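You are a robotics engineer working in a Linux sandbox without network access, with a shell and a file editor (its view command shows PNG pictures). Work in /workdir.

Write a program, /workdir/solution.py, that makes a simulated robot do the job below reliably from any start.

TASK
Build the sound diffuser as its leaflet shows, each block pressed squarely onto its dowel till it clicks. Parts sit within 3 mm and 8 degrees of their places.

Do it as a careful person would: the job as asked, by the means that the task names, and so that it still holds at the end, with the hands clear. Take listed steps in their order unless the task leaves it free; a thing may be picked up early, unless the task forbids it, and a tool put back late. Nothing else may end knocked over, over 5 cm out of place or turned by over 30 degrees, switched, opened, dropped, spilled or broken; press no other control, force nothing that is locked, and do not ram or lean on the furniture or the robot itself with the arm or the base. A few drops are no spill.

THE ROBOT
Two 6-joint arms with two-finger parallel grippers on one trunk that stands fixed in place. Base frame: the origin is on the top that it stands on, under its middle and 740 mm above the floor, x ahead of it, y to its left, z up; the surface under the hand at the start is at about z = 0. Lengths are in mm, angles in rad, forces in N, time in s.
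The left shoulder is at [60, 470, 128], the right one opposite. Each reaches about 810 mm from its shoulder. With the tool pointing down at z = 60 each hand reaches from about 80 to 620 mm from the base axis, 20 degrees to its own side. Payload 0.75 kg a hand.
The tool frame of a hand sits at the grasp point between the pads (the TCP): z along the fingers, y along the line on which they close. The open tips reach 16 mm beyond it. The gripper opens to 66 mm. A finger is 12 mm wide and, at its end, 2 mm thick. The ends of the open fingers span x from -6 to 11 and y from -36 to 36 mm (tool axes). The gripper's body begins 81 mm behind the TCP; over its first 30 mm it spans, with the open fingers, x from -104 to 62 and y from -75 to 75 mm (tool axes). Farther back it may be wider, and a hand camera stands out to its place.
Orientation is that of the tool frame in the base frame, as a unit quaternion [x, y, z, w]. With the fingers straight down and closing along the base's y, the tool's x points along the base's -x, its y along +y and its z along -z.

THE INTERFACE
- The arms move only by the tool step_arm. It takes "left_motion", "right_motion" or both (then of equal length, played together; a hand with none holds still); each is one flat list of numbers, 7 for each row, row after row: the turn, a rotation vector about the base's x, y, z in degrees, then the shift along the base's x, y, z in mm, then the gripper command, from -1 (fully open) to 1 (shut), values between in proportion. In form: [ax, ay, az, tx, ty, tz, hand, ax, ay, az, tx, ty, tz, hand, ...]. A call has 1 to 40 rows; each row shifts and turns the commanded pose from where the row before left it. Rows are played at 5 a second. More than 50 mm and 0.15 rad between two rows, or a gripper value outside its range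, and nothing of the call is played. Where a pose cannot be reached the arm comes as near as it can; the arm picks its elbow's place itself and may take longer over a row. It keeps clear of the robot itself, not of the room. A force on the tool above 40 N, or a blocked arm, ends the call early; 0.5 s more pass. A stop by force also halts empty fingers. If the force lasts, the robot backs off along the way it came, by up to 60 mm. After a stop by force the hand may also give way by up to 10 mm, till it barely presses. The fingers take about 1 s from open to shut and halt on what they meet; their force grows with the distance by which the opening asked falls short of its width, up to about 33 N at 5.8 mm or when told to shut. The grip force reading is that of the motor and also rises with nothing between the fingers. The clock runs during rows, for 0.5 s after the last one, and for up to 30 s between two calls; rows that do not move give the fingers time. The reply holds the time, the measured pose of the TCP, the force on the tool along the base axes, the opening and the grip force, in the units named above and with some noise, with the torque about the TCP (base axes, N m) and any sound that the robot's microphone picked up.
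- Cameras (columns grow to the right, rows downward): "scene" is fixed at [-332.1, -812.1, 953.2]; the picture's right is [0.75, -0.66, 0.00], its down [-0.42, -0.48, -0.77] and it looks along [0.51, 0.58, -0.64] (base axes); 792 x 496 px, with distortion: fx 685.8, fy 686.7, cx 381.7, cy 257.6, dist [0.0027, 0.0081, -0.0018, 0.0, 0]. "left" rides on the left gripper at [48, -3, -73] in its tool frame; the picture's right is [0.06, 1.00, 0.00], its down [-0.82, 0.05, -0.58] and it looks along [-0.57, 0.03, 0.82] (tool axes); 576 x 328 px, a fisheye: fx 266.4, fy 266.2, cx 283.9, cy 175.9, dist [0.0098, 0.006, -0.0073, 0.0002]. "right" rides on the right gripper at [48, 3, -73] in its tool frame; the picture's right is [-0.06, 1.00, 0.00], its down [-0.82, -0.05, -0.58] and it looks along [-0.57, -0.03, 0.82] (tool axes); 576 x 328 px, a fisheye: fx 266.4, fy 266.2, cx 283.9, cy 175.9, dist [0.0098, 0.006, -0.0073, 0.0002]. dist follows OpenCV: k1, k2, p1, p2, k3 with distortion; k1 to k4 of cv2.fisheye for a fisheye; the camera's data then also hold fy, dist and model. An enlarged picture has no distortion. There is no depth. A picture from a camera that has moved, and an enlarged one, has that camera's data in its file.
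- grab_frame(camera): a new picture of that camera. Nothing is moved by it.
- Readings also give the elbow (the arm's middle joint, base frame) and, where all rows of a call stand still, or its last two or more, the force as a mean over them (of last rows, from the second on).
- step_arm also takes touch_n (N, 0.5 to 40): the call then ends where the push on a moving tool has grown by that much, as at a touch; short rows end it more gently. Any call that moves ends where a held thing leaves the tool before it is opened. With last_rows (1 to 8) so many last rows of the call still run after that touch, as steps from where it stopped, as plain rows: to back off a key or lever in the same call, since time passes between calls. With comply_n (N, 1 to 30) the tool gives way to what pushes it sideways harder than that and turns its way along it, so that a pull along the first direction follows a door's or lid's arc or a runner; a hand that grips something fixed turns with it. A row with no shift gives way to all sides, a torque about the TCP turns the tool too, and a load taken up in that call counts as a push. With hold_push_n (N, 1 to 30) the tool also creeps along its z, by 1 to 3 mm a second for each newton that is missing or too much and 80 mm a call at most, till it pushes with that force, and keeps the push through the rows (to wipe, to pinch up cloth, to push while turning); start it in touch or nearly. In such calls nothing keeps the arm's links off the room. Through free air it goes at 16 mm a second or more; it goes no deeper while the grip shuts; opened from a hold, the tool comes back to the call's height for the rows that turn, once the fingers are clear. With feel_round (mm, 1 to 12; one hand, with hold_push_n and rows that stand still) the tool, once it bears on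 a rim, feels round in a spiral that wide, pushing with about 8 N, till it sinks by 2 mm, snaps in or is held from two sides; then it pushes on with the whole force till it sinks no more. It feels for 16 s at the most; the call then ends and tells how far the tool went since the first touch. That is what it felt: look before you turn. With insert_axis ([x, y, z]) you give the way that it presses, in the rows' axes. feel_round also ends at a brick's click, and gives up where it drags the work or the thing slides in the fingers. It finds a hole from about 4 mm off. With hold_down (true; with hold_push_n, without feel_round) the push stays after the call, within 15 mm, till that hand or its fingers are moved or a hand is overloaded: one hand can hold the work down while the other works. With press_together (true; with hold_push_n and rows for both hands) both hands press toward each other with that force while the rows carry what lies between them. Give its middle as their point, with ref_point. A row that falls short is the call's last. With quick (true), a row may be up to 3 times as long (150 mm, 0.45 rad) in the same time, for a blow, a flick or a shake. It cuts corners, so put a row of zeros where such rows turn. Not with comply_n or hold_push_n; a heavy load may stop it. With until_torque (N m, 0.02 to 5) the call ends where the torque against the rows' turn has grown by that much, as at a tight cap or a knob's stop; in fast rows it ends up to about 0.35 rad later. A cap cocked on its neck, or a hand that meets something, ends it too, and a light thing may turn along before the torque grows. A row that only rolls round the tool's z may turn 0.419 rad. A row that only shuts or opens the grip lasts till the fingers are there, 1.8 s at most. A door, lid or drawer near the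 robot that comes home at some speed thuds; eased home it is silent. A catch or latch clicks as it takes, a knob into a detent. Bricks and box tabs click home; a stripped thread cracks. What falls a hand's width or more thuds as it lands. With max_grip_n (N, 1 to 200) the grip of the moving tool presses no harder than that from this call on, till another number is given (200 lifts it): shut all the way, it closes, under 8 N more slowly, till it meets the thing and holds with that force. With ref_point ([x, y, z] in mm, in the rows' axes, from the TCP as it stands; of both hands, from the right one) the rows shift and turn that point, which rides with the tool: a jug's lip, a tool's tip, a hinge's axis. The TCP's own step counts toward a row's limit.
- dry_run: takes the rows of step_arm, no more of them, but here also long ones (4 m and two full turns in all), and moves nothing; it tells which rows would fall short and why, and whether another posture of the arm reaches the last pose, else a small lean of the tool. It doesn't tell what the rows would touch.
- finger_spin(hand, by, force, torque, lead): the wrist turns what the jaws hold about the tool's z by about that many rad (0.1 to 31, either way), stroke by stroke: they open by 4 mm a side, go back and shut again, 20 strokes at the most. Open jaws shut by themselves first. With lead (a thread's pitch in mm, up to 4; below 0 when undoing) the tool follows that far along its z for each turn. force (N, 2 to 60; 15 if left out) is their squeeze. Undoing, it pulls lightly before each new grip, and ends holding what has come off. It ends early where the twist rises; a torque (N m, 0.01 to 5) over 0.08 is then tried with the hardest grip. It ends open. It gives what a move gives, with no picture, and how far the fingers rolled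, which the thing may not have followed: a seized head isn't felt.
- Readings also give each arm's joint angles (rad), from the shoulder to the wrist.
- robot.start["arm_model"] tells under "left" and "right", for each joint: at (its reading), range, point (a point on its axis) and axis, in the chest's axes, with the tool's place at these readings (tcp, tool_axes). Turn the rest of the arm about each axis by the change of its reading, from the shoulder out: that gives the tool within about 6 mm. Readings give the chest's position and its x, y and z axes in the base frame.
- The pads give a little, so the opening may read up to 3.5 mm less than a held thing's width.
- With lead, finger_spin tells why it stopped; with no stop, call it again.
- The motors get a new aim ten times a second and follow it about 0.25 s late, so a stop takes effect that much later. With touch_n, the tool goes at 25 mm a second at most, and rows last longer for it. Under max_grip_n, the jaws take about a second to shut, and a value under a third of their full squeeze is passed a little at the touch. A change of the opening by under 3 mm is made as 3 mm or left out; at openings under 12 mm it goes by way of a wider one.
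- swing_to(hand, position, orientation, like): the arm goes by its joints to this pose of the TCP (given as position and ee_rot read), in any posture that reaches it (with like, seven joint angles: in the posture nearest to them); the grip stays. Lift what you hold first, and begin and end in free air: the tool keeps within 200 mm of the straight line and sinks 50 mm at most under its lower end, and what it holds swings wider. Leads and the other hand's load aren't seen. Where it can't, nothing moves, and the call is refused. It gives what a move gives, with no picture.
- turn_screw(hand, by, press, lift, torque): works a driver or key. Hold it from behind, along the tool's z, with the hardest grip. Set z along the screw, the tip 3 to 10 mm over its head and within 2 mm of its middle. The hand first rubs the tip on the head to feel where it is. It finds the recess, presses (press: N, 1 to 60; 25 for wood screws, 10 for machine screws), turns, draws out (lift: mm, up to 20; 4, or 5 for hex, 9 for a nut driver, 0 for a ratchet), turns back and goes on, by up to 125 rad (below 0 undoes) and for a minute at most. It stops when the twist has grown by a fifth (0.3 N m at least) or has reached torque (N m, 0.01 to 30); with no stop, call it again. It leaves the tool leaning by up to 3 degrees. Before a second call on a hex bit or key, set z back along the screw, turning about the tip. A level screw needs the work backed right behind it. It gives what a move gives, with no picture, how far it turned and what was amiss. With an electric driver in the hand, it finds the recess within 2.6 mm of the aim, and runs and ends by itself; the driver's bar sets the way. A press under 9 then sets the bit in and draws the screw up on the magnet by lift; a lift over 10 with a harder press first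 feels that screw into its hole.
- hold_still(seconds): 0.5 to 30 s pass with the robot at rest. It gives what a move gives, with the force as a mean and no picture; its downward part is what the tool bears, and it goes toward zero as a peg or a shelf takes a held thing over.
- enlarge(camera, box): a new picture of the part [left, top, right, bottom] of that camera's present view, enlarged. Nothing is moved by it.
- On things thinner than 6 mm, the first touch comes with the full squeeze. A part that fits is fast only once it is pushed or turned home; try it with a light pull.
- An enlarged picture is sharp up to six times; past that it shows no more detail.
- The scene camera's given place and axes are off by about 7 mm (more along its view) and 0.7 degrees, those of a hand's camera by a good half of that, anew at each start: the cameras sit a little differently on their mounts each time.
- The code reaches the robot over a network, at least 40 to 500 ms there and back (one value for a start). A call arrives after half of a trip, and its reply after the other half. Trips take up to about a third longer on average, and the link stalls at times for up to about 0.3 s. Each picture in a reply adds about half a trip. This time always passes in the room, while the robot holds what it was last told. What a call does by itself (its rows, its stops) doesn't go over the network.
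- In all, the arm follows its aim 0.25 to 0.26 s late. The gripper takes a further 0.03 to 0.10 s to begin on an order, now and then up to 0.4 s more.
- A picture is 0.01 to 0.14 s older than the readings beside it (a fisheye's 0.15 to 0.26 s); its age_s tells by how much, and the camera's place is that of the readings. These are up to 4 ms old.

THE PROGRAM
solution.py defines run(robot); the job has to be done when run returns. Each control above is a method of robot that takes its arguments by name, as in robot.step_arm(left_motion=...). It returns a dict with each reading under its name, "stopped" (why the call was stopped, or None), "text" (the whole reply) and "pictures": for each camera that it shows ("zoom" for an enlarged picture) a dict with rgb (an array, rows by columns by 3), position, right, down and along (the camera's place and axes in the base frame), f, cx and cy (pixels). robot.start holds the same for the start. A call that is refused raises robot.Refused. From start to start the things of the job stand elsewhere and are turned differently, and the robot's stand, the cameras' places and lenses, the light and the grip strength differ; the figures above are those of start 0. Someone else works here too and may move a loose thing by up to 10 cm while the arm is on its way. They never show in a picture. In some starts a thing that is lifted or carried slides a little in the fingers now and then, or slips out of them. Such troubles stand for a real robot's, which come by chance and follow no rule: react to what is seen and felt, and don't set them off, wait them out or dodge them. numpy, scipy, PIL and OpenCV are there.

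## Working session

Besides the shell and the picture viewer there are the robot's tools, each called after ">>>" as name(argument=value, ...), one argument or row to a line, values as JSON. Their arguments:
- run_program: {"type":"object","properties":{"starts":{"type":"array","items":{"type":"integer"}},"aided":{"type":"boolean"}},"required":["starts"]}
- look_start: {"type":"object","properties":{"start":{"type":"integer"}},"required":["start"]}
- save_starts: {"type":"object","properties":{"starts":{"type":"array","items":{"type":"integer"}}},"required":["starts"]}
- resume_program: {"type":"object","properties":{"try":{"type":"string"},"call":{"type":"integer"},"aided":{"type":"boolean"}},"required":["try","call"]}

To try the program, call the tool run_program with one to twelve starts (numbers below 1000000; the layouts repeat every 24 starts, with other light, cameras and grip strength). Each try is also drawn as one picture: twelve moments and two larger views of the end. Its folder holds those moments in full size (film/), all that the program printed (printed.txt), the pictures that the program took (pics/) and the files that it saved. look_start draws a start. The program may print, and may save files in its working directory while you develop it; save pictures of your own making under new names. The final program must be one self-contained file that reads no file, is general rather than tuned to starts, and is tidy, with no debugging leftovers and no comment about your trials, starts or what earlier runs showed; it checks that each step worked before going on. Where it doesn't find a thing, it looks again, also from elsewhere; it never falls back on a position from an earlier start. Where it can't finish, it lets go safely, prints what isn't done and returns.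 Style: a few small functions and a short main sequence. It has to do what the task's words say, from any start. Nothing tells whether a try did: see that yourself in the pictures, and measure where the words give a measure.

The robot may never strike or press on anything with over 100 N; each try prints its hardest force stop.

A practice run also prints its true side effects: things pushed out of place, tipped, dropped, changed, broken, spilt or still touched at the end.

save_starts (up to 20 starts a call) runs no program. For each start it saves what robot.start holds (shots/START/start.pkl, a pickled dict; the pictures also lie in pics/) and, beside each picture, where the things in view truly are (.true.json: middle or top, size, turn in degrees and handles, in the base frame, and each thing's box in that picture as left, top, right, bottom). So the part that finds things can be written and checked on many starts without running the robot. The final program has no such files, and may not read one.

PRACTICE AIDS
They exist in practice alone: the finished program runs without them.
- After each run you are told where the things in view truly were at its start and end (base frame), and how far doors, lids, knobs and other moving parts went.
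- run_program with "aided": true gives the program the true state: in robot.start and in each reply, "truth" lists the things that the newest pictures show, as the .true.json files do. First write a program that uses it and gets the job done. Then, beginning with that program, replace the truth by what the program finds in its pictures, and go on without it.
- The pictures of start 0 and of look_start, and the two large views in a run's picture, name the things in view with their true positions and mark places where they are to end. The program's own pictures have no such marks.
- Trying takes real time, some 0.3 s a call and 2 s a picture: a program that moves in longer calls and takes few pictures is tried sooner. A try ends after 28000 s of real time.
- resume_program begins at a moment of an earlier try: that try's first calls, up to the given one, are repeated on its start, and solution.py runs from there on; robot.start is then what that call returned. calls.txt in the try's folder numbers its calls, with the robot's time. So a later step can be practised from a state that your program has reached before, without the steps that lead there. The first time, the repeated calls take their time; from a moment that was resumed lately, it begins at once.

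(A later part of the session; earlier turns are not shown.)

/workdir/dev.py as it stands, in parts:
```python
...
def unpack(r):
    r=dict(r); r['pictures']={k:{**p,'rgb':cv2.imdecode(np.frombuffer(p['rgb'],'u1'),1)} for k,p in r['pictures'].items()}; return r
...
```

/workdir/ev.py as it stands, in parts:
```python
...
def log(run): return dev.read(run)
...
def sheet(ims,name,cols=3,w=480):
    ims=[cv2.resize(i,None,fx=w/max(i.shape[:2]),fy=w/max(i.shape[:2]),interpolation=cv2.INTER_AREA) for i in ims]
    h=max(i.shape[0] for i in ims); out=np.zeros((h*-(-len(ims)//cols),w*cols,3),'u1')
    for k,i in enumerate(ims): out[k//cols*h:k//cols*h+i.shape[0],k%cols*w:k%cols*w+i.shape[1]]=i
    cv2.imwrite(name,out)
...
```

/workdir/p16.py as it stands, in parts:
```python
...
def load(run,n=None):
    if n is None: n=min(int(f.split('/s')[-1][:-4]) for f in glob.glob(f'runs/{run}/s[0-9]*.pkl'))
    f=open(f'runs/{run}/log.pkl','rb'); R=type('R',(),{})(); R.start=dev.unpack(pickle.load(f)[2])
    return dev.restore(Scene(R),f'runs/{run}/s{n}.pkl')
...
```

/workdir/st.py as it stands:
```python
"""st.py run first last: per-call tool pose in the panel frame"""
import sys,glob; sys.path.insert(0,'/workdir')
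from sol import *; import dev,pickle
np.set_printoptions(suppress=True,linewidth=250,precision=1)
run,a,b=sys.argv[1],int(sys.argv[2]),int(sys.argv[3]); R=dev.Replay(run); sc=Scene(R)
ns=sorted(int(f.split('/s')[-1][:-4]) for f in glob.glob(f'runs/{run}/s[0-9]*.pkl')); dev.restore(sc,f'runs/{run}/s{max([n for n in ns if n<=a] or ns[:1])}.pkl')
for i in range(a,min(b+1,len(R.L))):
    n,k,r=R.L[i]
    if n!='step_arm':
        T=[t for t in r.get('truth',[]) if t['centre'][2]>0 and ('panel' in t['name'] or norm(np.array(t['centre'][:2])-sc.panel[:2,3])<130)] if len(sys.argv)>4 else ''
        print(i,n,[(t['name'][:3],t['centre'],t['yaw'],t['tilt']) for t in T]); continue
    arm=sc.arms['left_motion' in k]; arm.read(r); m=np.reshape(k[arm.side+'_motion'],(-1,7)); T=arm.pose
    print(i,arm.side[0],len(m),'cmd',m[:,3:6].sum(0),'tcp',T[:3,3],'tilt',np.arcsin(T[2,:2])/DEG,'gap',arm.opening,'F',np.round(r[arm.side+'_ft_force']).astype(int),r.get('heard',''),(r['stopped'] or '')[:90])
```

>>> run_program(
  starts=[97,89,94,102,84,75,68,93,59,61],
)

```text
start 97: the program ran to its end; ended at 1766 s after 1183 calls; force stops 0; side effects: none; picture: runs/031_start97/film.png
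truly, at the start (base frame, mm): diffuser panel middle [348.0, -138.0, 25.0], turned 176.0 degrees; red diffuser block middle [505.0, 224.0, 31.0], turned -27.0 degrees; yellow diffuser block middle [370.0, -409.0, 34.0], turned -75.0 degrees; black diffuser block middle [466.0, 326.0, 31.0], turned 119.0 degrees; white diffuser block middle [297.0, 144.0, 24.0], turned -94.0 degrees; teal diffuser block middle [398.0, -331.0, 31.0], turned 93.0 degrees; white diffuser block middle [378.0, 211.0, 24.0], turned -80.0 degrees; black diffuser block middle [510.0, -292.0, 31.0], turned 11.0 degrees; teal diffuser block middle [325.0, 304.0, 31.0], turned -119.0 degrees; red diffuser block middle [485.0, -372.0, 31.0], turned 90.0 degrees; yellow diffuser block middle [446.0, -442.0, 34.0], turned 179.0 degrees; teal diffuser block middle [315.0, -510.0, 29.0], turned -90.0 degrees; white diffuser block middle [223.0, 82.0, 24.0], turned -28.0 degrees; yellow diffuser block middle [315.0, -285.0, 34.0], turned -97.0 degrees; black diffuser block middle [481.0, 112.0, 31.0], turned 47.0 degrees; red diffuser block middle [455.0, 26.0, 31.0], turned -26.0 degrees
truly, at the end (base frame, mm): diffuser panel middle [348.0, -138.0, 25.0], turned 176.0 degrees; red diffuser block middle [302.0, -143.0, 72.0], turned -4.0 degrees; yellow diffuser block middle [390.0, -195.0, 52.0], turned 177.0 degrees; black diffuser block middle [393.0, -149.0, 82.0], turned 85.0 degrees; white diffuser block middle [439.0, -152.0, 42.0], turned -94.0 degrees; teal diffuser block middle [348.0, -146.0, 62.0], turned -94.0 degrees; white diffuser block middle [298.0, -189.0, 42.0], turned 177.0 degrees; black diffuser block middle [344.0, -192.0, 82.0], turned 86.0 degrees; teal diffuser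 block middle [443.0, -107.0, 62.0], turned 85.0 degrees; red diffuser block middle [436.0, -198.0, 72.0], turned -4.0 degrees; yellow diffuser block middle [256.0, -140.0, 52.0], turned 176.0 degrees; teal diffuser block middle [253.0, -186.0, 62.0], turned 86.0 degrees; white diffuser block middle [397.0, -103.0, 42.0], turned -4.0 degrees; yellow diffuser block middle [351.0, -100.0, 52.0], turned 176.0 degrees; black diffuser block middle [305.0, -97.0, 82.0], turned 86.0 degrees; red diffuser block middle [259.0, -94.0, 72.0], turned -4.0 degrees
15 of 15 blocks have clicked home.

start 89: the program ran to its end; ended at 2378 s after 1421 calls; force stops 0; side effects: none; picture: runs/031_start89/film.png
truly, at the start (base frame, mm): diffuser panel middle [375.0, -80.0, 25.0], turned -90.0 degrees; red diffuser block middle [496.0, 196.0, 31.0], turned 8.0 degrees; yellow diffuser block middle [447.0, -444.0, 34.0], turned 178.0 degrees; black diffuser block middle [499.0, 328.0, 31.0], turned 51.0 degrees; white diffuser block middle [263.0, 139.0, 24.0], turned 1.0 degrees; teal diffuser block middle [442.0, -280.0, 31.0], turned 42.0 degrees; white diffuser block middle [404.0, 217.0, 24.0], turned -140.0 degrees; black diffuser block middle [510.0, -77.0, 31.0], turned -12.0 degrees; teal diffuser block middle [305.0, 330.0, 31.0], turned 116.0 degrees; red diffuser block middle [484.0, -377.0, 31.0], turned -65.0 degrees; yellow diffuser block middle [318.0, -418.0, 34.0], turned -136.0 degrees; teal diffuser block middle [330.0, -490.0, 31.0], turned -46.0 degrees; white diffuser block middle [281.0, 231.0, 24.0], turned 144.0 degrees; yellow diffuser block middle [344.0, -262.0, 34.0], turned 176.0 degrees; black diffuser block middle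 [479.0, 104.0, 31.0], turned 75.0 degrees; red diffuser block middle [385.0, 99.0, 31.0], turned -13.0 degrees
truly, at the end (base frame, mm): diffuser panel middle [375.0, -88.0, 25.0], turned -90.0 degrees; red diffuser block middle [336.0, -180.0, 72.0], turned -90.0 degrees; yellow diffuser block middle [382.0, -180.0, 52.0], turned 89.0 degrees; black diffuser block middle [383.0, -42.0, 82.0], turned -180.0 degrees; white diffuser block middle [428.0, -134.0, 42.0], turned -1.0 degrees; teal diffuser block middle [428.0, -180.0, 62.0], turned -90.0 degrees; white diffuser block middle [383.0, 4.0, 42.0], turned 180.0 degrees; black diffuser block middle [429.0, -88.0, 82.0], turned 89.0 degrees; teal diffuser block middle [337.0, 4.0, 62.0], turned -90.0 degrees; red diffuser block middle [382.0, -134.0, 72.0], turned -91.0 degrees; yellow diffuser block middle [337.0, -88.0, 52.0], turned 0.0 degrees; teal diffuser block middle [383.0, -88.0, 62.0], turned -1.0 degrees; white diffuser block middle [337.0, -42.0, 42.0], turned 180.0 degrees; yellow diffuser block middle [429.0, -42.0, 52.0], turned 179.0 degrees; black diffuser block middle [336.0, -134.0, 82.0], turned 179.0 degrees; red diffuser block middle [429.0, 4.0, 72.0], turned 179.0 degrees
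Setback: the fingers missed the white block
Setback: the right arm stopped in row 6 (right hand): the held thing left the tool; the commanded pose is now the measured one
Setback: the right arm stopped in row 12 (right hand): the held thing left the tool; the commanded pose is now the measured one
15 of 15 blocks have clicked home.

start 94: the program ran to its end; ended at 2136 s after 1159 calls; force stops 0; side effects: none; picture: runs/031_start94/film.png
truly, at the start (base frame, mm): diffuser panel middle [351.0, -61.0, 25.0], turned 158.0 degrees; red diffuser block middle [475.0, 228.0, 54.0], turned -100.0 degrees; yellow diffuser block middle [392.0, -341.0, 34.0], turned -84.0 degrees; black diffuser block middle [425.0, 330.0, 31.0], turned 10.0 degrees; white diffuser block middle [234.0, 134.0, 24.0], turned -82.0 degrees; teal diffuser block middle [316.0, -337.0, 31.0], turned -164.0 degrees; white diffuser block middle [276.0, 321.0, 24.0], turned 52.0 degrees; black diffuser block middle [472.0, -262.0, 64.0], turned -88.0 degrees; teal diffuser block middle [403.0, 259.0, 31.0], turned 89.0 degrees; red diffuser block middle [472.0, -342.0, 54.0], turned -98.0 degrees; yellow diffuser block middle [336.0, -445.0, 34.0], turned 15.0 degrees; teal diffuser block middle [442.0, -469.0, 31.0], turned -98.0 degrees; white diffuser block middle [240.0, 237.0, 24.0], turned -103.0 degrees; yellow diffuser block middle [324.0, -246.0, 34.0], turned -75.0 degrees; black diffuser block middle [502.0, 129.0, 31.0], turned 37.0 degrees; red diffuser block middle [395.0, 148.0, 54.0], turned -86.0 degrees
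truly, at the end (base frame, mm): diffuser panel middle [351.0, -61.0, 25.0], turned 158.0 degrees; red diffuser block middle [280.0, 8.0, 72.0], turned 158.0 degrees; yellow diffuser block middle [263.0, -34.0, 52.0], turned -112.0 degrees; black diffuser block middle [391.0, -86.0, 82.0], turned -112.0 degrees; white diffuser block middle [408.0, -43.0, 42.0], turned -111.0 degrees; teal diffuser block middle [348.0, -69.0, 62.0], turned -112.0 degrees; white diffuser block middle [434.0, -103.0, 42.0], turned 69.0 degrees; black diffuser block middle [323.0, -9.0, 82.0], turned -112.0 degrees; teal diffuser block middle [246.0, -77.0, 62.0], turned -112.0 degrees; red diffuser block middle [306.0, -52.0, 72.0], turned -22.0 degrees; yellow diffuser block middle [374.0, -129.0, 52.0], turned -22.0 degrees; teal diffuser block middle [451.0, -61.0, 62.0], turned -112.0 degrees; white diffuser block middle [288.0, -94.0, 42.0], turned -111.0 degrees; yellow diffuser block middle [366.0, -26.0, 52.0], turned -112.0 degrees; black diffuser block middle [331.0, -112.0, 82.0], turned 158.0 degrees; red diffuser block middle [416.0, -146.0, 72.0], turned -22.0 degrees
Setback: the right arm stopped in row 5 (right hand): the held thing left the tool; the commanded pose is now the measured one
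15 of 15 blocks have clicked home.

start 102: the program ran to its end; ended at 1798 s after 1205 calls; force stops 0; side effects: none; picture: runs/031_start102/film.png
truly, at the start (base frame, mm): diffuser panel middle [366.0, -4.0, 25.0], turned -88.0 degrees; red diffuser block middle [455.0, 320.0, 31.0], turned -116.0 degrees; yellow diffuser block middle [398.0, -288.0, 34.0], turned -82.0 degrees; black diffuser block middle [267.0, 363.0, 31.0], turned -28.0 degrees; white diffuser block middle [211.0, 251.0, 24.0], turned 162.0 degrees; teal diffuser block middle [462.0, -288.0, 31.0], turned 175.0 degrees; white diffuser block middle [368.0, 344.0, 24.0], turned 18.0 degrees; black diffuser block middle [474.0, -204.0, 64.0], turned -86.0 degrees; teal diffuser block middle [464.0, 209.0, 31.0], turned 108.0 degrees; red diffuser block middle [496.0, -364.0, 31.0], turned -72.0 degrees; yellow diffuser block middle [377.0, -358.0, 34.0], turned -39.0 degrees; teal diffuser block middle [501.0, -90.0, 31.0], turned -12.0 degrees; white diffuser block middle [308.0, 244.0, 24.0], turned -76.0 degrees; yellow diffuser block middle [315.0, -230.0, 34.0], turned -70.0 degrees; black diffuser block middle [461.0, 415.0, 31.0], turned 75.0 degrees; red diffuser block middle [385.0, 171.0, 31.0], turned -175.0 degrees
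truly, at the end (base frame, mm): diffuser panel middle [365.0, -3.0, 25.0], turned -87.0 degrees; red diffuser block middle [331.0, -97.0, 72.0], turned 3.0 degrees; yellow diffuser block middle [377.0, -95.0, 52.0], turned -87.0 degrees; black diffuser block middle [371.0, 43.0, 82.0], turned 3.0 degrees; white diffuser block middle [368.0, 89.0, 42.0], turned 3.0 degrees; teal diffuser block middle [423.0, -92.0, 62.0], turned 4.0 degrees; white diffuser block middle [325.0, 41.0, 42.0], turned 93.0 degrees; black diffuser block middle [419.0, -1.0, 82.0], turned 3.0 degrees; teal diffuser block middle [322.0, 87.0, 62.0], turned 91.0 degrees; red diffuser block middle [375.0, -49.0, 72.0], turned 93.0 degrees; yellow diffuser block middle [327.0, -5.0, 52.0], turned 3.0 degrees; teal diffuser block middle [373.0, -3.0, 62.0], turned -177.0 degrees; white diffuser block middle [421.0, -46.0, 42.0], turned -88.0 degrees; black diffuser block middle [329.0, -51.0, 82.0], turned 93.0 degrees; red diffuser block middle [414.0, 91.0, 72.0], turned 93.0 degrees; yellow kids t-shirt middle [383.0, -535.0, 32.0], its own corners (two of the hem, then the upper outer ends) [[304.0, -540.0, 1.0], [376.0, -532.0, 1.0], [433.0, -634.0, 1.0], [328.0, -459.0, 1.0]], the middle of its top edge [467.0, -558.0, 5.0], 20% lying open
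Setback: the white block is no longer where it was
15 of 15 blocks have clicked home.

start 84: the program ran to its end; ended at 2731 s after 1718 calls; force stops 0; side effects: none; picture: runs/031_start84/film.png
truly, at the start (base frame, mm): diffuser panel middle [375.0, 20.0, 25.0], turned -90.0 degrees; red diffuser block middle [512.0, 376.0, 31.0], turned -8.0 degrees; yellow diffuser block middle [315.0, -311.0, 34.0], turned 107.0 degrees; black diffuser block middle [367.0, 239.0, 31.0], turned 82.0 degrees; white diffuser block middle [244.0, 197.0, 24.0], turned 20.0 degrees; teal diffuser block middle [434.0, -163.0, 31.0], turned -17.0 degrees; white diffuser block middle [279.0, 383.0, 24.0], turned 122.0 degrees; black diffuser block middle [508.0, -185.0, 31.0], turned 15.0 degrees; teal diffuser block middle [433.0, 203.0, 31.0], turned 162.0 degrees; red diffuser block middle [475.0, -350.0, 31.0], turned -84.0 degrees; yellow diffuser block middle [442.0, -238.0, 34.0], turned 91.0 degrees; teal diffuser block middle [313.0, -388.0, 31.0], turned -107.0 degrees; white diffuser block middle [246.0, 263.0, 24.0], turned 4.0 degrees; yellow diffuser block middle [335.0, -191.0, 34.0], turned 22.0 degrees; black diffuser block middle [499.0, 197.0, 31.0], turned 47.0 degrees; red diffuser block middle [390.0, 389.0, 31.0], turned 155.0 degrees
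truly, at the end (base frame, mm): diffuser panel middle [374.0, 21.0, 25.0], turned -90.0 degrees; red diffuser block middle [335.0, -71.0, 72.0], turned -91.0 degrees; yellow diffuser block middle [336.0, 21.0, 52.0], turned -90.0 degrees; black diffuser block middle [428.0, 20.0, 82.0], turned -91.0 degrees; white diffuser block middle [336.0, 67.0, 42.0], turned -1.0 degrees; teal diffuser block middle [337.0, 113.0, 62.0], turned 89.0 degrees; white diffuser block middle [428.0, -26.0, 42.0], turned 0.0 degrees; black diffuser block middle [382.0, 67.0, 82.0], turned 178.0 degrees; teal diffuser block middle [427.0, -72.0, 62.0], turned 179.0 degrees; red diffuser block middle [429.0, 112.0, 72.0], turned 0.0 degrees; yellow diffuser block middle [381.0, -71.0, 52.0], turned 89.0 degrees; teal diffuser block middle [382.0, 21.0, 62.0], turned -91.0 degrees; white diffuser block middle [383.0, 113.0, 42.0], turned 0.0 degrees; yellow diffuser block middle [428.0, 66.0, 52.0], turned -91.0 degrees; black diffuser block middle [336.0, -25.0, 82.0], turned 180.0 degrees; red diffuser block middle [382.0, -25.0, 72.0], turned -90.0 degrees
Setback: the teal block does not go onto its dowel
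Setback: the right arm cannot reach that far
15 of 15 blocks have clicked home.

start 75: the program ran to its end; ended at 1812 s after 1126 calls; force stops 0; side effects: none; picture: runs/031_start75/film.png
truly, at the start (base frame, mm): diffuser panel middle [375.0, -80.0, 25.0], turned -90.0 degrees; red diffuser block middle [483.0, 221.0, 31.0], turned -10.0 degrees; yellow diffuser block middle [367.0, -388.0, 34.0], turned -64.0 degrees; black diffuser block middle [405.0, 240.0, 31.0], turned 21.0 degrees; white diffuser block middle [227.0, 58.0, 24.0], turned -3.0 degrees; teal diffuser block middle [379.0, -260.0, 31.0], turned 70.0 degrees; white diffuser block middle [460.0, 357.0, 20.0], turned 102.0 degrees; black diffuser block middle [495.0, -301.0, 31.0], turned 46.0 degrees; teal diffuser block middle [315.0, 300.0, 31.0], turned -168.0 degrees; red diffuser block middle [475.0, -365.0, 54.0], turned -98.0 degrees; yellow diffuser block middle [514.0, -202.0, 34.0], turned 147.0 degrees; teal diffuser block middle [408.0, -489.0, 31.0], turned -92.0 degrees; white diffuser block middle [231.0, 234.0, 24.0], turned 98.0 degrees; yellow diffuser block middle [315.0, -285.0, 34.0], turned -97.0 degrees; black diffuser block middle [475.0, 125.0, 64.0], turned -81.0 degrees; red diffuser block middle [395.0, 152.0, 31.0], turned 34.0 degrees
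truly, at the end (base frame, mm): diffuser panel middle [375.0, -80.0, 25.0], turned -90.0 degrees; red diffuser block middle [337.0, -172.0, 72.0], turned 90.0 degrees; yellow diffuser block middle [337.0, -80.0, 52.0], turned 0.0 degrees; black diffuser block middle [429.0, -80.0, 82.0], turned -179.0 degrees; white diffuser block middle [337.0, -34.0, 42.0], turned -90.0 degrees; teal diffuser block middle [429.0, -172.0, 62.0], turned 0.0 degrees; white diffuser block middle [429.0, -126.0, 42.0], turned -90.0 degrees; black diffuser block middle [337.0, -126.0, 82.0], turned 89.0 degrees; teal diffuser block middle [337.0, 12.0, 62.0], turned 90.0 degrees; red diffuser block middle [429.0, 12.0, 72.0], turned -89.0 degrees; yellow diffuser block middle [383.0, -172.0, 52.0], turned -180.0 degrees; teal diffuser block middle [383.0, -80.0, 62.0], turned -180.0 degrees; white diffuser block middle [383.0, 12.0, 42.0], turned 90.0 degrees; yellow diffuser block middle [429.0, -34.0, 52.0], turned 0.0 degrees; black diffuser block middle [383.0, -34.0, 82.0], turned -90.0 degrees; red diffuser block middle [383.0, -126.0, 72.0], turned 1.0 degrees
15 of 15 blocks have clicked home.

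start 68: the program ran to its end; ended at 1980 s after 1341 calls; force stops 0; side effects: none; picture: runs/031_start68/film.png
truly, at the start (base frame, mm): diffuser panel middle [363.0, -72.0, 25.0], turned -1.0 degrees; red diffuser block middle [493.0, 405.0, 28.0], turned 84.0 degrees; yellow diffuser block middle [404.0, -426.0, 34.0], turned 52.0 degrees; black diffuser block middle [367.0, 367.0, 31.0], turned 133.0 degrees; white diffuser block middle [264.0, 232.0, 24.0], turned -180.0 degrees; teal diffuser block middle [414.0, -248.0, 31.0], turned -17.0 degrees; white diffuser block middle [483.0, 272.0, 24.0], turned -164.0 degrees; black diffuser block middle [479.0, -236.0, 64.0], turned -89.0 degrees; teal diffuser block middle [488.0, 170.0, 31.0], turned 57.0 degrees; red diffuser block middle [509.0, -328.0, 31.0], turned -18.0 degrees; yellow diffuser block middle [297.0, -393.0, 34.0], turned 11.0 degrees; teal diffuser block middle [379.0, -332.0, 31.0], turned 76.0 degrees; white diffuser block middle [231.0, 166.0, 24.0], turned -76.0 degrees; yellow diffuser block middle [319.0, -233.0, 34.0], turned -98.0 degrees; black diffuser block middle [282.0, 335.0, 31.0], turned 138.0 degrees; red diffuser block middle [406.0, 175.0, 54.0], turned -87.0 degrees
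truly, at the end (base frame, mm): diffuser panel middle [361.0, -75.0, 25.0], turned -1.0 degrees; red diffuser block middle [453.0, -114.0, 72.0], turned -89.0 degrees; yellow diffuser block middle [316.0, -20.0, 52.0], turned -90.0 degrees; black diffuser block middle [316.0, -66.0, 82.0], turned -91.0 degrees; white diffuser block middle [270.0, -66.0, 42.0], turned -91.0 degrees; teal diffuser block middle [454.0, -22.0, 62.0], turned -91.0 degrees; white diffuser block middle [315.0, -112.0, 42.0], turned 0.0 degrees; black diffuser block middle [362.0, -21.0, 82.0], turned -91.0 degrees; teal diffuser block middle [269.0, -112.0, 62.0], turned 180.0 degrees; red diffuser block middle [270.0, -20.0, 72.0], turned 0.0 degrees; yellow diffuser block middle [361.0, -113.0, 52.0], turned 179.0 degrees; teal diffuser block middle [362.0, -67.0, 62.0], turned -90.0 degrees; white diffuser block middle [408.0, -21.0, 42.0], turned 0.0 degrees; yellow diffuser block middle [453.0, -68.0, 52.0], turned -91.0 degrees; black diffuser block middle [407.0, -113.0, 82.0], turned -1.0 degrees; red diffuser block middle [408.0, -67.0, 72.0], turned 90.0 degrees
Setback: the yellow block is no longer where it was
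Setback: the left arm stopped in row 6 (left hand): the held thing left the tool; the commanded pose is now the measured one
15 of 15 blocks have clicked home.

start 93: the program ran to its end; ended at 1885 s after 1327 calls; force stops 0; side effects: none; picture: runs/031_start93/film.png
truly, at the start (base frame, mm): diffuser panel middle [367.0, 19.0, 25.0], turned -89.0 degrees; red diffuser block middle [381.0, 323.0, 31.0], turned -4.0 degrees; yellow diffuser block middle [498.0, 35.0, 34.0], turned -1.0 degrees; black diffuser block middle [289.0, 395.0, 31.0], turned 120.0 degrees; white diffuser block middle [290.0, 223.0, 24.0], turned 5.0 degrees; teal diffuser block middle [319.0, -308.0, 31.0], turned 147.0 degrees; white diffuser block middle [384.0, 384.0, 24.0], turned -82.0 degrees; black diffuser block middle [401.0, -216.0, 31.0], turned -144.0 degrees; teal diffuser block middle [449.0, 373.0, 31.0], turned 7.0 degrees; red diffuser block middle [497.0, -298.0, 31.0], turned -64.0 degrees; yellow diffuser block middle [505.0, -197.0, 34.0], turned 26.0 degrees; teal diffuser block middle [458.0, -385.0, 31.0], turned -85.0 degrees; white diffuser block middle [299.0, 319.0, 24.0], turned 69.0 degrees; yellow diffuser block middle [324.0, -188.0, 34.0], turned 123.0 degrees; black diffuser block middle [486.0, 210.0, 31.0], turned -21.0 degrees; red diffuser block middle [363.0, 217.0, 31.0], turned 38.0 degrees
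truly, at the end (base frame, mm): diffuser panel middle [367.0, 19.0, 25.0], turned -89.0 degrees; red diffuser block middle [419.0, 112.0, 72.0], turned -179.0 degrees; yellow diffuser block middle [329.0, 18.0, 52.0], turned -179.0 degrees; black diffuser block middle [330.0, -28.0, 82.0], turned 1.0 degrees; white diffuser block middle [422.0, -26.0, 42.0], turned -90.0 degrees; teal diffuser block middle [375.0, 19.0, 62.0], turned -89.0 degrees; white diffuser block middle [373.0, 111.0, 42.0], turned -90.0 degrees; black diffuser block middle [374.0, 65.0, 82.0], turned 92.0 degrees; teal diffuser block middle [422.0, -72.0, 62.0], turned 1.0 degrees; red diffuser block middle [330.0, -74.0, 72.0], turned 90.0 degrees; yellow diffuser block middle [376.0, -73.0, 52.0], turned 1.0 degrees; teal diffuser block middle [327.0, 110.0, 62.0], turned -180.0 degrees; white diffuser block middle [328.0, 64.0, 42.0], turned -89.0 degrees; yellow diffuser block middle [420.0, 66.0, 52.0], turned -89.0 degrees; black diffuser block middle [421.0, 20.0, 82.0], turned 90.0 degrees; red diffuser block middle [376.0, -27.0, 72.0], turned 91.0 degrees
15 of 15 blocks have clicked home.

start 59: the program ran to its end; ended at 1713 s after 1232 calls; force stops 0; side effects: none; picture: runs/031_start59/film.png
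truly, at the start (base frame, mm): diffuser panel middle [367.0, -87.0, 25.0], turned 10.0 degrees; red diffuser block middle [452.0, 161.0, 31.0], turned 154.0 degrees; yellow diffuser block middle [418.0, -354.0, 34.0], turned -80.0 degrees; black diffuser block middle [255.0, 298.0, 31.0], turned -162.0 degrees; white diffuser block middle [209.0, 120.0, 24.0], turned -94.0 degrees; teal diffuser block middle [506.0, -242.0, 31.0], turned 83.0 degrees; white diffuser block middle [378.0, 149.0, 24.0], turned -96.0 degrees; black diffuser block middle [345.0, -464.0, 31.0], turned -130.0 degrees; teal diffuser block middle [383.0, 215.0, 44.0], turned -89.0 degrees; red diffuser block middle [405.0, -265.0, 31.0], turned -14.0 degrees; yellow diffuser block middle [498.0, -368.0, 34.0], turned 83.0 degrees; teal diffuser block middle [353.0, -372.0, 31.0], turned 155.0 degrees; white diffuser block middle [207.0, 216.0, 24.0], turned -156.0 degrees; yellow diffuser block middle [333.0, -279.0, 34.0], turned -93.0 degrees; black diffuser block middle [487.0, 288.0, 31.0], turned 4.0 degrees; red diffuser block middle [472.0, 352.0, 31.0], turned 60.0 degrees
truly, at the end (base frame, mm): diffuser panel middle [367.0, -86.0, 25.0], turned 10.0 degrees; red diffuser block middle [464.0, -107.0, 72.0], turned 100.0 degrees; yellow diffuser block middle [456.0, -62.0, 52.0], turned 11.0 degrees; black diffuser block middle [418.0, -115.0, 82.0], turned 100.0 degrees; white diffuser block middle [402.0, -24.0, 42.0], turned -79.0 degrees; teal diffuser block middle [283.0, -139.0, 62.0], turned -80.0 degrees; white diffuser block middle [328.0, -131.0, 42.0], turned 100.0 degrees; black diffuser block middle [357.0, -32.0, 82.0], turned 100.0 degrees; teal diffuser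 block middle [448.0, -16.0, 62.0], turned -81.0 degrees; red diffuser block middle [410.0, -70.0, 72.0], turned -169.0 degrees; yellow diffuser block middle [373.0, -123.0, 52.0], turned 100.0 degrees; teal diffuser block middle [365.0, -78.0, 62.0], turned 100.0 degrees; white diffuser block middle [275.0, -94.0, 42.0], turned 101.0 degrees; yellow diffuser block middle [312.0, -40.0, 52.0], turned 100.0 degrees; black diffuser block middle [320.0, -86.0, 82.0], turned 11.0 degrees; red diffuser block middle [267.0, -48.0, 72.0], turned 100.0 degrees
Setback: the right arm stopped in row 7 (right hand): the held thing left the tool; the commanded pose is now the measured one
15 of 15 blocks have clicked home.

start 61: the program ran to its end; ended at 1930 s after 1314 calls; force stops 0; side effects: none; picture: runs/031_start61/film.png
truly, at the start (base frame, mm): diffuser panel middle [372.0, -68.0, 25.0], turned -90.0 degrees; red diffuser block middle [475.0, 241.0, 31.0], turned 90.0 degrees; yellow diffuser block middle [402.0, -333.0, 34.0], turned -72.0 degrees; black diffuser block middle [480.0, 322.0, 31.0], turned 52.0 degrees; white diffuser block middle [298.0, 240.0, 24.0], turned -121.0 degrees; teal diffuser block middle [511.0, -10.0, 31.0], turned 3.0 degrees; white diffuser block middle [331.0, 334.0, 24.0], turned 146.0 degrees; black diffuser block middle [473.0, -272.0, 64.0], turned -88.0 degrees; teal diffuser block middle [391.0, 217.0, 44.0], turned -93.0 degrees; red diffuser block middle [474.0, -352.0, 54.0], turned -98.0 degrees; yellow diffuser block middle [401.0, -452.0, 34.0], turned -149.0 degrees; teal diffuser block middle [491.0, -451.0, 31.0], turned 30.0 degrees; white diffuser block middle [231.0, 120.0, 24.0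], turned -4.0 degrees; yellow diffuser block middle [316.0, -309.0, 34.0], turned 115.0 degrees; black diffuser block middle [463.0, 117.0, 31.0], turned -18.0 degrees; red diffuser block middle [350.0, 144.0, 31.0], turned 100.0 degrees
truly, at the end (base frame, mm): diffuser panel middle [368.0, -72.0, 25.0], turned -91.0 degrees; red diffuser block middle [328.0, -164.0, 72.0], turned -91.0 degrees; yellow diffuser block middle [374.0, -164.0, 52.0], turned -1.0 degrees; black diffuser block middle [329.0, -118.0, 82.0], turned -91.0 degrees; white diffuser block middle [331.0, -26.0, 42.0], turned 89.0 degrees; teal diffuser block middle [420.0, -165.0, 62.0], turned 89.0 degrees; white diffuser block middle [378.0, 20.0, 42.0], turned 89.0 degrees; black diffuser block middle [377.0, -26.0, 82.0], turned 179.0 degrees; teal diffuser block middle [376.0, -72.0, 62.0], turned -1.0 degrees; red diffuser block middle [424.0, 19.0, 72.0], turned -91.0 degrees; yellow diffuser block middle [423.0, -27.0, 52.0], turned 179.0 degrees; teal diffuser block middle [332.0, 20.0, 62.0], turned 89.0 degrees; white diffuser block middle [421.0, -119.0, 42.0], turned -1.0 degrees; yellow diffuser block middle [330.0, -72.0, 52.0], turned -91.0 degrees; black diffuser block middle [422.0, -73.0, 82.0], turned 88.0 degrees; red diffuser block middle [375.0, -118.0, 72.0], turned 179.0 degrees
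Setback: the white block does not go onto its dowel
Setback: the teal block is no longer where it was
15 of 15 blocks have clicked home.
```

```bash
cd /workdir; for r in 84 61; do echo "== $r"; grep -v -E "^[0-9]+  (confirm|hole|panel|held)" runs/031_start$r/out.txt | grep -B14 -A6 "Setback: the .* \(does not go\|cannot reach\)" | cut -c1-150; done; for d in runs/031_*; do echo -n "$(basename $d): "; grep "lowered" $d/out.txt | awk '{printf "%s%s ", ($3=="False"?"F":""), $5}'; grep -c "PRESS AGAIN" $d/out.txt; done
```

```text
== 84
653  stall 3.9 from call 649 off [ 0.3 -0.3  3.9]
665  stall 3.6 from call 661 off [-0.4 -0.3  3.6]
674  stall 3.8 from call 670 off [-1.8 -2.6  3.8]
682  stall 3.7 from call 676 off [ 0.8 -0.3  3.7]
693  stall 3.6 from call 689 off [-1.5 -0.7  3.6]
694  lowered False in 83 [-1.   0.4  0.2 -2.  -3.  20. ]
721  stall 3.9 from call 717 off [-1.2 -1.   3.9]
728  stall 4.1 from call 724 off [-0.9 -2.9  4.1]
735  stall 4.0 from call 732 off [ 0.1 -0.3  4. ]
743  stall 3.9 from call 738 off [ 1.2 -0.1  3.9]
750  stall 4.1 from call 746 off [ 0.1 -0.3  4.1]
758  stall 4.0 from call 752 off [1.3 0.2 4. ]
765  stall 3.9 from call 761 off [-0.6 -1.8  3.9]
766  lowered False in 69 [ 0.   0.5 -0.1 -0.7 -3.6 21.2]
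767 >>> Setback: the teal block does not go onto its dowel
767 empty_hands
769 set_down [ 316. -321.   44.] tilt -2/0
781  stall 13.0 from call 776 off [ 0.6  0.2 13. ]
816 survey 8 of 8 rss 244
816 --- dowel 4 teal sim 1254 real 2068 cpu 68
819 take right teal S [ 317.5 -322.5   43.7] tilt -45/0 open 66.0 cost 3.3 margin 11.0 grasp [13.4  0.  18.4]
--
1336 set_down [316. 295.  64.] tilt -59/0
1350  stall 13.7 from call 1344 off [-1.2  0.8 13.7]
1352 --- dowel 2 black sim 2134 real 3198 cpu 95
1352 take left black S [314.8 295.8  64. ] tilt -30/0 open 66.0 cost 1.2 margin 11.0 grasp [22.5  0.  44. ]
1365 seat [425.3  24.3 129.8] tilt -30/0
1408  stall 1.9 from call 1401 off [ 1.3 -4.2  1.9]
1408  lowered True in 40 [-1.3 -0.2  0.4  1.1 -2.9  1.8]
1410  press 14 calls 2 clicked True dz -2.0
1413 --- dowel 13 black sim 2223 real 3320 cpu 98
1416 take left black L [496.3 197.5  29.5] tilt 15/-24 open 64.0 cost 8.7 margin 4.7 grasp [18.4  5.  23.1]
1435 set_down [162. 119.  55.] tilt -74/-2
1449  stall 13.4 from call 1443 off [ 0.2 -0.4 13.4]
1451 --- dowel 13 black sim 2292 real 3396 cpu 101
1451 take right black S [162.2 118.6  55. ] tilt -15/0 open 66.0 cost 1.6 margin 11.0 grasp [13.7  0.  56.2]
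1463 >>> Setback: the right arm cannot reach that far
1463 empty_hands
1465 set_down [ 316. -321.   64.] tilt -16/0
1477  stall 13.1 from call 1473 off [-0.1  0.3 13.1]
1534 THOROUGH ['black'] [('black', array([ 317.4, -320.9,   64. ]), array([ 0., -0.,  1.]))]
1534 survey 2 of 2 rss 281
1534 --- dowel 13 black sim 2443 real 3574 cpu 129
== 61
46 empty_hands
80 survey 15 of 15 rss 242
80 --- dowel 5 white sim 157 real 276 cpu 29
82 take left white S [327.7 338.8  24.3] tilt 0/0 open 66.0 cost 0.3 margin 8.7 grasp [ 0.  0. 10.]
94 seat [381.1  31.2  50.7] tilt 1/-1
107  lowered True in 10 [-0.3  0.2  0.2  0.4 -0.5  1. ]
109  press 14 calls 2 clicked True dz -1.2
111 --- dowel 11 white sim 219 real 369 cpu 31
113 take left white S [296.1 244.3  23.9] tilt 0/0 open 66.0 cost 0.4 margin 8.4 grasp [ 0.  0. 10.]
126 seat [335.1 -19.2  51.7] tilt 1/0
147  stall 6.2 from call 143 off [ 0.4 -1.2  6.2]
147  lowered True in 18 [-0.5 -0.4 -0.1  0.3 -1.1  6.2]
157  press 14 calls 10 clicked False dz -13.0
159 >>> Setback: the white block does not go onto its dowel
159 empty_hands
161 set_down [378.8 297.4  34.4] tilt 0/0
174  stall 8.6 from call 168 off [ 0.3 -0.1  8.6]
210 survey 14 of 14 rss 249
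210 --- dowel 11 white sim 353 real 634 cpu 54
212 take left white S [377.7 295.1  24.7] tilt 0/0 open 66.0 cost 0.4 margin 8.9 grasp [ 0. -0. 10.]
031_start102: 13 14 14 17 23 13 23 28 15 28 23 26 41 42 41 0
031_start59: 28 15 20 27 15 12 24 27 20 21 40 24 33 31 46 1
031_start61: 10 18 19 F71 15 15 21 17 28 20 26 30 25 24 30 33 31 0
031_start68: 20 14 19 19 23 16 27 23 37 27 22 25 39 31 42 0
031_start75: 13 20 11 20 20 12 20 18 19 24 33 23 35 34 31 0
031_start84: 14 32 30 14 25 20 21 F82 F83 F69 21 15 35 25 33 40 28 38 0
031_start89: 9 45 13 14 26 12 12 20 31 25 26 26 43 35 45 0
031_start93: 16 14 18 16 21 16 21 34 18 32 25 29 41 37 40 0
031_start94: 13 16 14 17 19 19 13 27 18 12 34 24 35 33 39 0
031_start97: 12 18 7 15 16 15 17 21 16 23 13 34 32 35 40 0
```

```bash
cd /workdir; awk '$1>=575 && $1<=900' runs/031_start84/out.txt | grep -v stall | cut -c1-150; echo; awk '$1>=124 && $1<=162' runs/031_start61/out.txt | cut -c1-150; python3 st.py 031_start61 130 158
```

```text
608  lowered False in 82 [-0.8  1.2 -0.2 -1.8 -5.3 19.2]
610  held q0.73 [-0.4 -0.1  0.2 -0.3] gap 42.9
611  panel q0.53 [-0.   0.1 -0.3 -0.6  0.  -0. ]
694  lowered False in 83 [-1.   0.4  0.2 -2.  -3.  20. ]
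696  held q0.74 [ 0.5  0.3  0.1 -0. ] gap 42.9
697  panel q0.53 [ 0.   0.1 -0.2 -0.2  0.  -0.3]
766  lowered False in 69 [ 0.   0.5 -0.1 -0.7 -3.6 21.2]
767 >>> Setback: the teal block does not go onto its dowel
767 empty_hands
769  held q0.73 [ 1.   0.  -0.3 -0.3] gap 42.9
769 set_down [ 316. -321.   44.] tilt -2/0
771  held q0.84 [-0.1 -0.   0.4  0.3] gap 42.9
816  panel q0.55 [-0.1  0.3  0.   0.2  0.2 -0.5]
816  panel q0.55 [-0.2  0.2 -0.1  1.9  0.8 -0.5]
816  panel q0.17 [-0.3 -0.5  0.4 -0.6  0.8 -1.8]
816 survey 8 of 8 rss 244
816 --- dowel 4 teal sim 1254 real 2068 cpu 68
819  hole 1.51
819 take right teal S [ 317.5 -322.5   43.7] tilt -45/0 open 66.0 cost 3.3 margin 11.0 grasp [13.4  0.  18.4]
821  confirm [-0.1  0.   1.7 -0.5]
831  held q0.78 [ 0.5 -1.2  0.6 -1.1] gap 42.9
831 set_down [ 272. -233.   31.] tilt 44/0
833  held q0.92 [-0.2 -0.2 -0.   0.2] gap 42.9
846 --- dowel 4 teal sim 1315 real 2142 cpu 70
846 take right teal L [ 272.3 -233.3   31. ] tilt 30/0 open 66.0 cost 1.7 margin 9.5 grasp [16.5  0.  14.5]
848  confirm [ 0.1  0.3  0.3 -0.7]
858  held q0.99 [-0.1 -0.6  0.3  0.3] gap 42.9
858 set_down [ 272. -233.   44.] tilt -60/0
860  held q0.94 [ 0.1  0.1  0.1 -0.2] gap 42.9
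873 --- dowel 4 teal sim 1361 real 2203 cpu 72
873 take right teal S [ 273.3 -232.8   44. ] tilt 0/0 open 66.0 cost 0.1 margin 11.0 grasp [ 0.  0. 30.]
875  confirm [ 1.4 -1.4  0.3 -0.7]
885  held q0.81 [ 0.6 -0.5 -0.6  0.5] gap 43.2
885 seat [422.9 -71.5  91.2] tilt 0/-1
887  held q0.83 [-0.2 -0.  -0.1 -0.1] gap 43.2
888  panel q0.62 [-0.1  0.2  0.  -0.2  0.5 -0.3]

126  held q0.78 [-1.  -1.4  0.6  1. ] gap 43.2
126 seat [335.1 -19.2  51.7] tilt 1/0
128  held q0.73 [ 2.6  0.1 -0.2 -0.3] gap 43.2
129  panel q0.77 [ 0.2 -0.  -0.1  0.8  1.2 -1.2]
147  stall 6.2 from call 143 off [ 0.4 -1.2  6.2]
147  lowered True in 18 [-0.5 -0.4 -0.1  0.3 -1.1  6.2]
157  press 14 calls 10 clicked False dz -13.0
158  held q0.76 [ -6.3  -3.3   0.1 -14.1] gap 42.8
159 >>> Setback: the white block does not go onto its dowel
159 empty_hands
161  held q0.77 [-0.5  0.4  0.2  0.2] gap 42.8
161 set_down [378.8 297.4  34.4] tilt 0/0
130 l 2 cmd [ -1.    3.3 -12.6] tcp [334.7 -19.3  85.3] tilt [-1.6 -0.6] gap 43.2 F [-7 11 -2]  
131 l 2 cmd [ 0.6  0.9 -4.2] tcp [335.7 -19.   83.1] tilt [-1.8 -0.8] gap 43.2 F [-4  8 -1]  
132 l 2 cmd [ 0.  -0.1  8.9] tcp [335.9 -18.8  77.7] tilt [-2.  -0.9] gap 43.2 F [  8 -12  -1]  
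133 l 2 cmd [-0.9 -0.2 -2.5] tcp [335.3 -19.4  74.5] tilt [-1.6 -0.8] gap 43.2 F [ 11 -20   0]  
134 l 2 cmd [ 0.8  0.8 -6.8] tcp [334.5 -18.4  68.4] tilt [-1.6 -0.8] gap 43.2 F [  9 -16   0]  
135 l 2 cmd [  0.7   0.1 -10.1] tcp [335.3 -17.1  70.5] tilt [-2.2 -0.8] gap 43.2 F [-10  17  -2]  
136 l 2 cmd [ 0.1 -2.6 -0.1] tcp [337.1 -20.3  70. ] tilt [-1.5 -1.3] gap 43.2 F [ 0 -1  2]  
137 l 2 cmd [-2.5  3.2  9.3] tcp [334.2 -17.8  68. ] tilt [-2.2 -0.5] gap 43.2 F [  8 -13  -1]  
138 l 2 cmd [ 2.2 -1.5 -0.2] tcp [335.3 -18.4  67. ] tilt [-1.7 -1. ] gap 43.2 F [ 5 -8 -2]  
139 l 2 cmd [ -0.8   0.2 -14.9] tcp [334.7 -18.2  63.8] tilt [-1.8 -0.8] gap 43.2 F [-2  5  0]  
140 l 2 cmd [ 5.8  2.2 -2.9] tcp [338.5 -18.4  63.6] tilt [-1.1 -0.9] gap 43.2 F [ 2 -5  3]  
141 l 2 cmd [-8.1 -1.8 -3.1] tcp [334.8 -17.3  61.3] tilt [-2.1 -0.4] gap 43.2 F [-5 12  0]  
142 l 2 cmd [ 1.8 -1.9 -2.4] tcp [335.4 -18.3  60.5] tilt [-1.9 -0.6] gap 43.2 F [-6 12  3]  
143 l 2 cmd [ 0.2 -0.4 -2. ] tcp [335.5 -19.3  59.7] tilt [-1.6 -0.7] gap 43.2 F [ 6 -8 10]  
144 l 2 cmd [ 0.  -0.2 -4. ] tcp [335.8 -19.3  56.5] tilt [-1.3 -0.9] gap 43.2 F [1 0 8]  
145 l 2 cmd [ 0.  -0.2 -4. ] tcp [335.8 -19.4  56.4] tilt [-1.3 -0.9] gap 43.2 F [ 4 -5 13]  
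146 l 2 cmd [ 0.  -0.2 -4. ] tcp [335.8 -19.4  56.4] tilt [-1.1 -1. ] gap 43.2 F [ 2 -3 15]  
147 l 2 cmd [0.  0.  5.9] tcp [335.8 -19.4  56.4] tilt [-1.1 -1. ] gap 43.2 F [-7 14  5]  
148 l 5 cmd [ -3.7   4.7 -22.2] tcp [335.7 -19.5  56.2] tilt [-1.1 -1. ] gap 43.2 F [ 3 -4 22]  
149 l 5 cmd [ 8.7  8.8 -1.4] tcp [335.7 -19.5  56. ] tilt [-1.3 -1.4] gap 43.2 F [ 0 -5 21]  
150 l 8 cmd [-17.9 -17.6   2.8] tcp [335.9 -20.   55.4] tilt [-0.8 -0.1] gap 43.2 F [ 2  5 23]  
151 l 5 cmd [  8.5  11.7 -11.1] tcp [335.6 -20.2  54.4] tilt [-1.4 -0.8] gap 43.2 F [-2  6 26]  
152 l 5 cmd [11.3 12.  -1.7] tcp [335.5 -20.3  52.2] tilt [-1.7 -1.3] gap 42.8 F [-6  7 20]  
153 l 8 cmd [-25.6 -25.2   3.9] tcp [336.  -21.1  50. ] tilt [-0.5  0.4] gap 42.8 F [ 4  2 24]  
154 l 5 cmd [ 13.5  16.1 -10.4] tcp [335.8 -21.2  49.1] tilt [-1.2 -0.9] gap 42.8 F [-3  5 24]  
155 l 5 cmd [13.3 14.7 -2.1] tcp [335.6 -21.1  48.5] tilt [-1.8 -1.8] gap 42.8 F [ 0 -9 22]  
156 l 8 cmd [-32.5 -31.9   4.7] tcp [335.9 -22.3  42.5] tilt [-0.4  0.7] gap 42.8 F [-2 13 21]  
157 l 5 cmd [24.2  6.6 36.3] tcp [334.7 -20.5  43.5] tilt [-1.5 -0.3] gap 42.8 F [-5  8 -3]  
158 enlarge []
```

```bash
cd /workdir; awk '$1>=455 && $1<=560' runs/031_start84/out.txt | grep -v stall | cut -c1-150; grep -h " hole " runs/031_*/out.txt runs/024_*/out.txt runs/019_*/out.txt | awk '{print $3}' | sort -n | awk '{a[NR]=$1} END{for(i=1;i<=NR;i++) if(a[i]>0.02 && a[i]<0.35) printf "%s ",a[i]; print NR}'; grep -n "def hole_score" -A12 src/e_blocks.py | head -5; cat ev.py
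```

```text
457  confirm [ 0.1 -0.3  0.1 -0.9]
467  held q0.74 [ 0.4 -0.1  0.4  0.4] gap 42.9
467 set_down [272. 229.  31.] tilt 0/0
470  held q0.86 [-0.5  0.4 -0.  -0.2] gap 42.9
482 --- dowel 4 teal sim 816 real 1306 cpu 51
482 take left teal L [273.1 229.2  31. ] tilt 45/0 open 66.0 cost 1.5 margin 9.8 grasp [13.4 -0.  18.4]
484  confirm [ 0.  -0.4 -0.7 -0.9]
494  held q0.92 [ 0.6  0.2 -1.   1. ] gap 42.9
494 set_down [162. -13.  35.] tilt -46/0
496  held q0.82 [-0.1 -0.3  0.8 -0.3] gap 42.9
509 --- dowel 4 teal sim 861 real 1367 cpu 52
509 take right teal S [162.9 -13.4  35. ] tilt 0/0 open 66.0 cost 0.0 margin 11.0 grasp [ 0.  0. 24.]
512  confirm [-0.9 -0.   2.3 -0.6]
522  held q0.87 [ 0.4 -0.4 -0.3  0.7] gap 42.9
522 seat [426.2 -71.2  85.3] tilt -1/0
525  held q0.71 [ 0.3  0.3 -0.1  0. ] gap 42.9
526  panel q0.51 [-0.1  0.2 -0.2 -0.2  0.  -0.2]
0.03 0.03 0.03 0.03 0.03 0.03 0.03 0.03 0.03 0.03 0.03 0.03 0.03 0.04 0.04 0.04 0.05 0.05 0.06 0.09 0.14 0.18 0.29 0.32 0.32 0.32 0.32 483
180:def hole_score(view, face):
181-    """How much more a hole's disc stands out in the middle of the face than the face's own shading."""
182-    def ring(radius):
183-        circles = [view.colours(apply(face, near + CIRCLE * r)).mean(-1) for r in (radius - 0.7, radius, radius + 0.7)]
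184-        return gaussian_filter1d(np.mean(circles, 0), 1.0, mode="wrap")
"""Offline access to harvested events."""
import sys,pickle,functools; sys.path.insert(0,'/workdir')
import sol,dev,numpy as np,cv2; from sol import *
np.set_printoptions(suppress=True,linewidth=250,precision=1)
RUNS=['017_start%d'%s for s in (26,27,28,29,30,31,32,33,34,45)]
@functools.lru_cache(1)
def log(run): return dev.read(run)
def events(run,kind=None): return [e for e in pickle.load(open(f'/workdir/runs/{run}/events.pkl','rb')) if kind in (None,e['kind'])]
def scene(run,e):
    R=type('R',(),{})(); R.start=dev.unpack(log(run)[0][2]); sc=Scene(R)
    sc.panel,sc.shelf,sc.mat,sc.done=e['panel'],e['shelf'],e['mat'],list(e['done']); sc.blocks=None if e['blocks'] is None else [Block(*b) for b in e['blocks']]
    for a,er,(l,g,st),(m,o),h in zip(sc.arms,e['err'],e['arms'],e['motors'],e['held']):
        a.error,a.lag,a.grip,a.strain,a.motors,a.opening=er,l,g,st,m,o
        if h: a.held,a.grasp=Block(*h[:3]),h[3]
    return sc
def view(run,sc,vid):
    n,side,m,o=vid; a=sc.arms[side=='left']; keep=a.motors,a.opening; a.motors,a.opening=m,o
    p=dev.unpack(log(run)[n][2])['pictures']['zoom']; v=View(p,a); v.raw=p['rgb']; v.call=n; a.motors,a.opening=keep; return v
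def pic(v,shapes=(),others=(),cols=((0,0,255),(0,255,0),(255,0,255),(255,255,0)),text=''):
    im=np.ascontiguousarray(v.raw[...,::-1])
    for i,s in enumerate(shapes):
        for p in v.pixels(outline(v,s,others)[0]): cv2.circle(im,tuple(int(round(x)) for x in p),1,cols[min(i,len(cols)-1)],-1)
    cv2.putText(im,'%d %s'%(v.call,text),(4,16),0,.55,(0,255,255),2); return im
def sheet(ims,name,cols=3,w=480):
    ims=[cv2.resize(i,None,fx=w/max(i.shape[:2]),fy=w/max(i.shape[:2]),interpolation=cv2.INTER_AREA) for i in ims]
    h=max(i.shape[0] for i in ims); out=np.zeros((h*-(-len(ims)//cols),w*cols,3),'u1')
    for k,i in enumerate(ims): out[k//cols*h:k//cols*h+i.shape[0],k%cols*w:k%cols*w+i.shape[1]]=i
    cv2.imwrite(name,out)
def truth(run,n):
    return [(t['name'].split()[0],np.array(t['centre']),t['yaw'],t['tilt']) for t in log(run)[n][2].get('truth',[])]
```

```bash
cd /workdir; awk '$1>=405 && $1<=457' runs/031_start84/out.txt | grep -v stall | cut -c1-150; for d in runs/031_* runs/024_* runs/019_*; do grep -H " hole " $d/out.txt | awk '$3>0.045 && $3<0.3'; done
```

```text
409 --- dowel 7 teal sim 693 real 1118 cpu 47
409 take left teal S [ 161.7 -123.    35. ] tilt -15/0 open 66.0 cost 0.3 margin 11.0 grasp [ 6.5  0.  29.1]
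413  confirm [-2.  -1.2 -2.  -0.8]
423  held q0.85 [ 0.5 -0.8 -0.7  0.6] gap 42.9
423 seat [376.4  20.7  91.3] tilt -16/-1
425  held q0.85 [ 0.3  0.2  0.3 -0.1] gap 42.9
426  panel q0.60 [ 0.1  0.1  0.2 -0.4 -0.2 -0.7]
447  lowered True in 21 [ 0.1 -0.4 -0.   1.1  0.1  0.8]
449  press 14 calls 2 clicked True dz -1.3
452 --- dowel 4 teal sim 761 real 1229 cpu 49
454  hole 0.18
454 take left teal L [428.2 203.6  30.6] tilt 0/0 open 60.0 cost 2.7 margin 8.0 grasp [ 1. -0.  5.]
457  confirm [ 0.1 -0.3  0.1 -0.9]
runs/031_start68/out.txt:989  hole 0.06
runs/031_start84/out.txt:454  hole 0.18
runs/031_start94/out.txt:546  hole 0.09
runs/019_start36/out.txt:917  hole 0.05
runs/019_start44/out.txt:781  hole 0.05
runs/019_start46/out.txt:536  hole 0.14
runs/019_start49/out.txt:887  hole 0.29
```

```bash
cd /workdir; cat > /tmp/d.py <<'E'
import sys; sys.path.insert(0,'/workdir')
import dev,cv2,numpy as np,pickle
from ev import sheet
ims=[]
for run,n in (('031_start84',454),('031_start68',989),('031_start94',546),('019_start46',536),('019_start49',887),('019_start44',781)):
    f=open(f'/workdir/runs/{run}/log.pkl','rb')
    for i in range(n+1): x=pickle.load(f)
    im=np.ascontiguousarray(dev.unpack(x[2])['pictures']['zoom']['rgb'][...,::-1]); cv2.putText(im,f'{run} {n}',(4,20),0,.7,(0,255,255),2); ims.append(im)
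sheet(ims,'/tmp/h.png',3,400)
E
python3 /tmp/d.py
```

```text
(no output)
```

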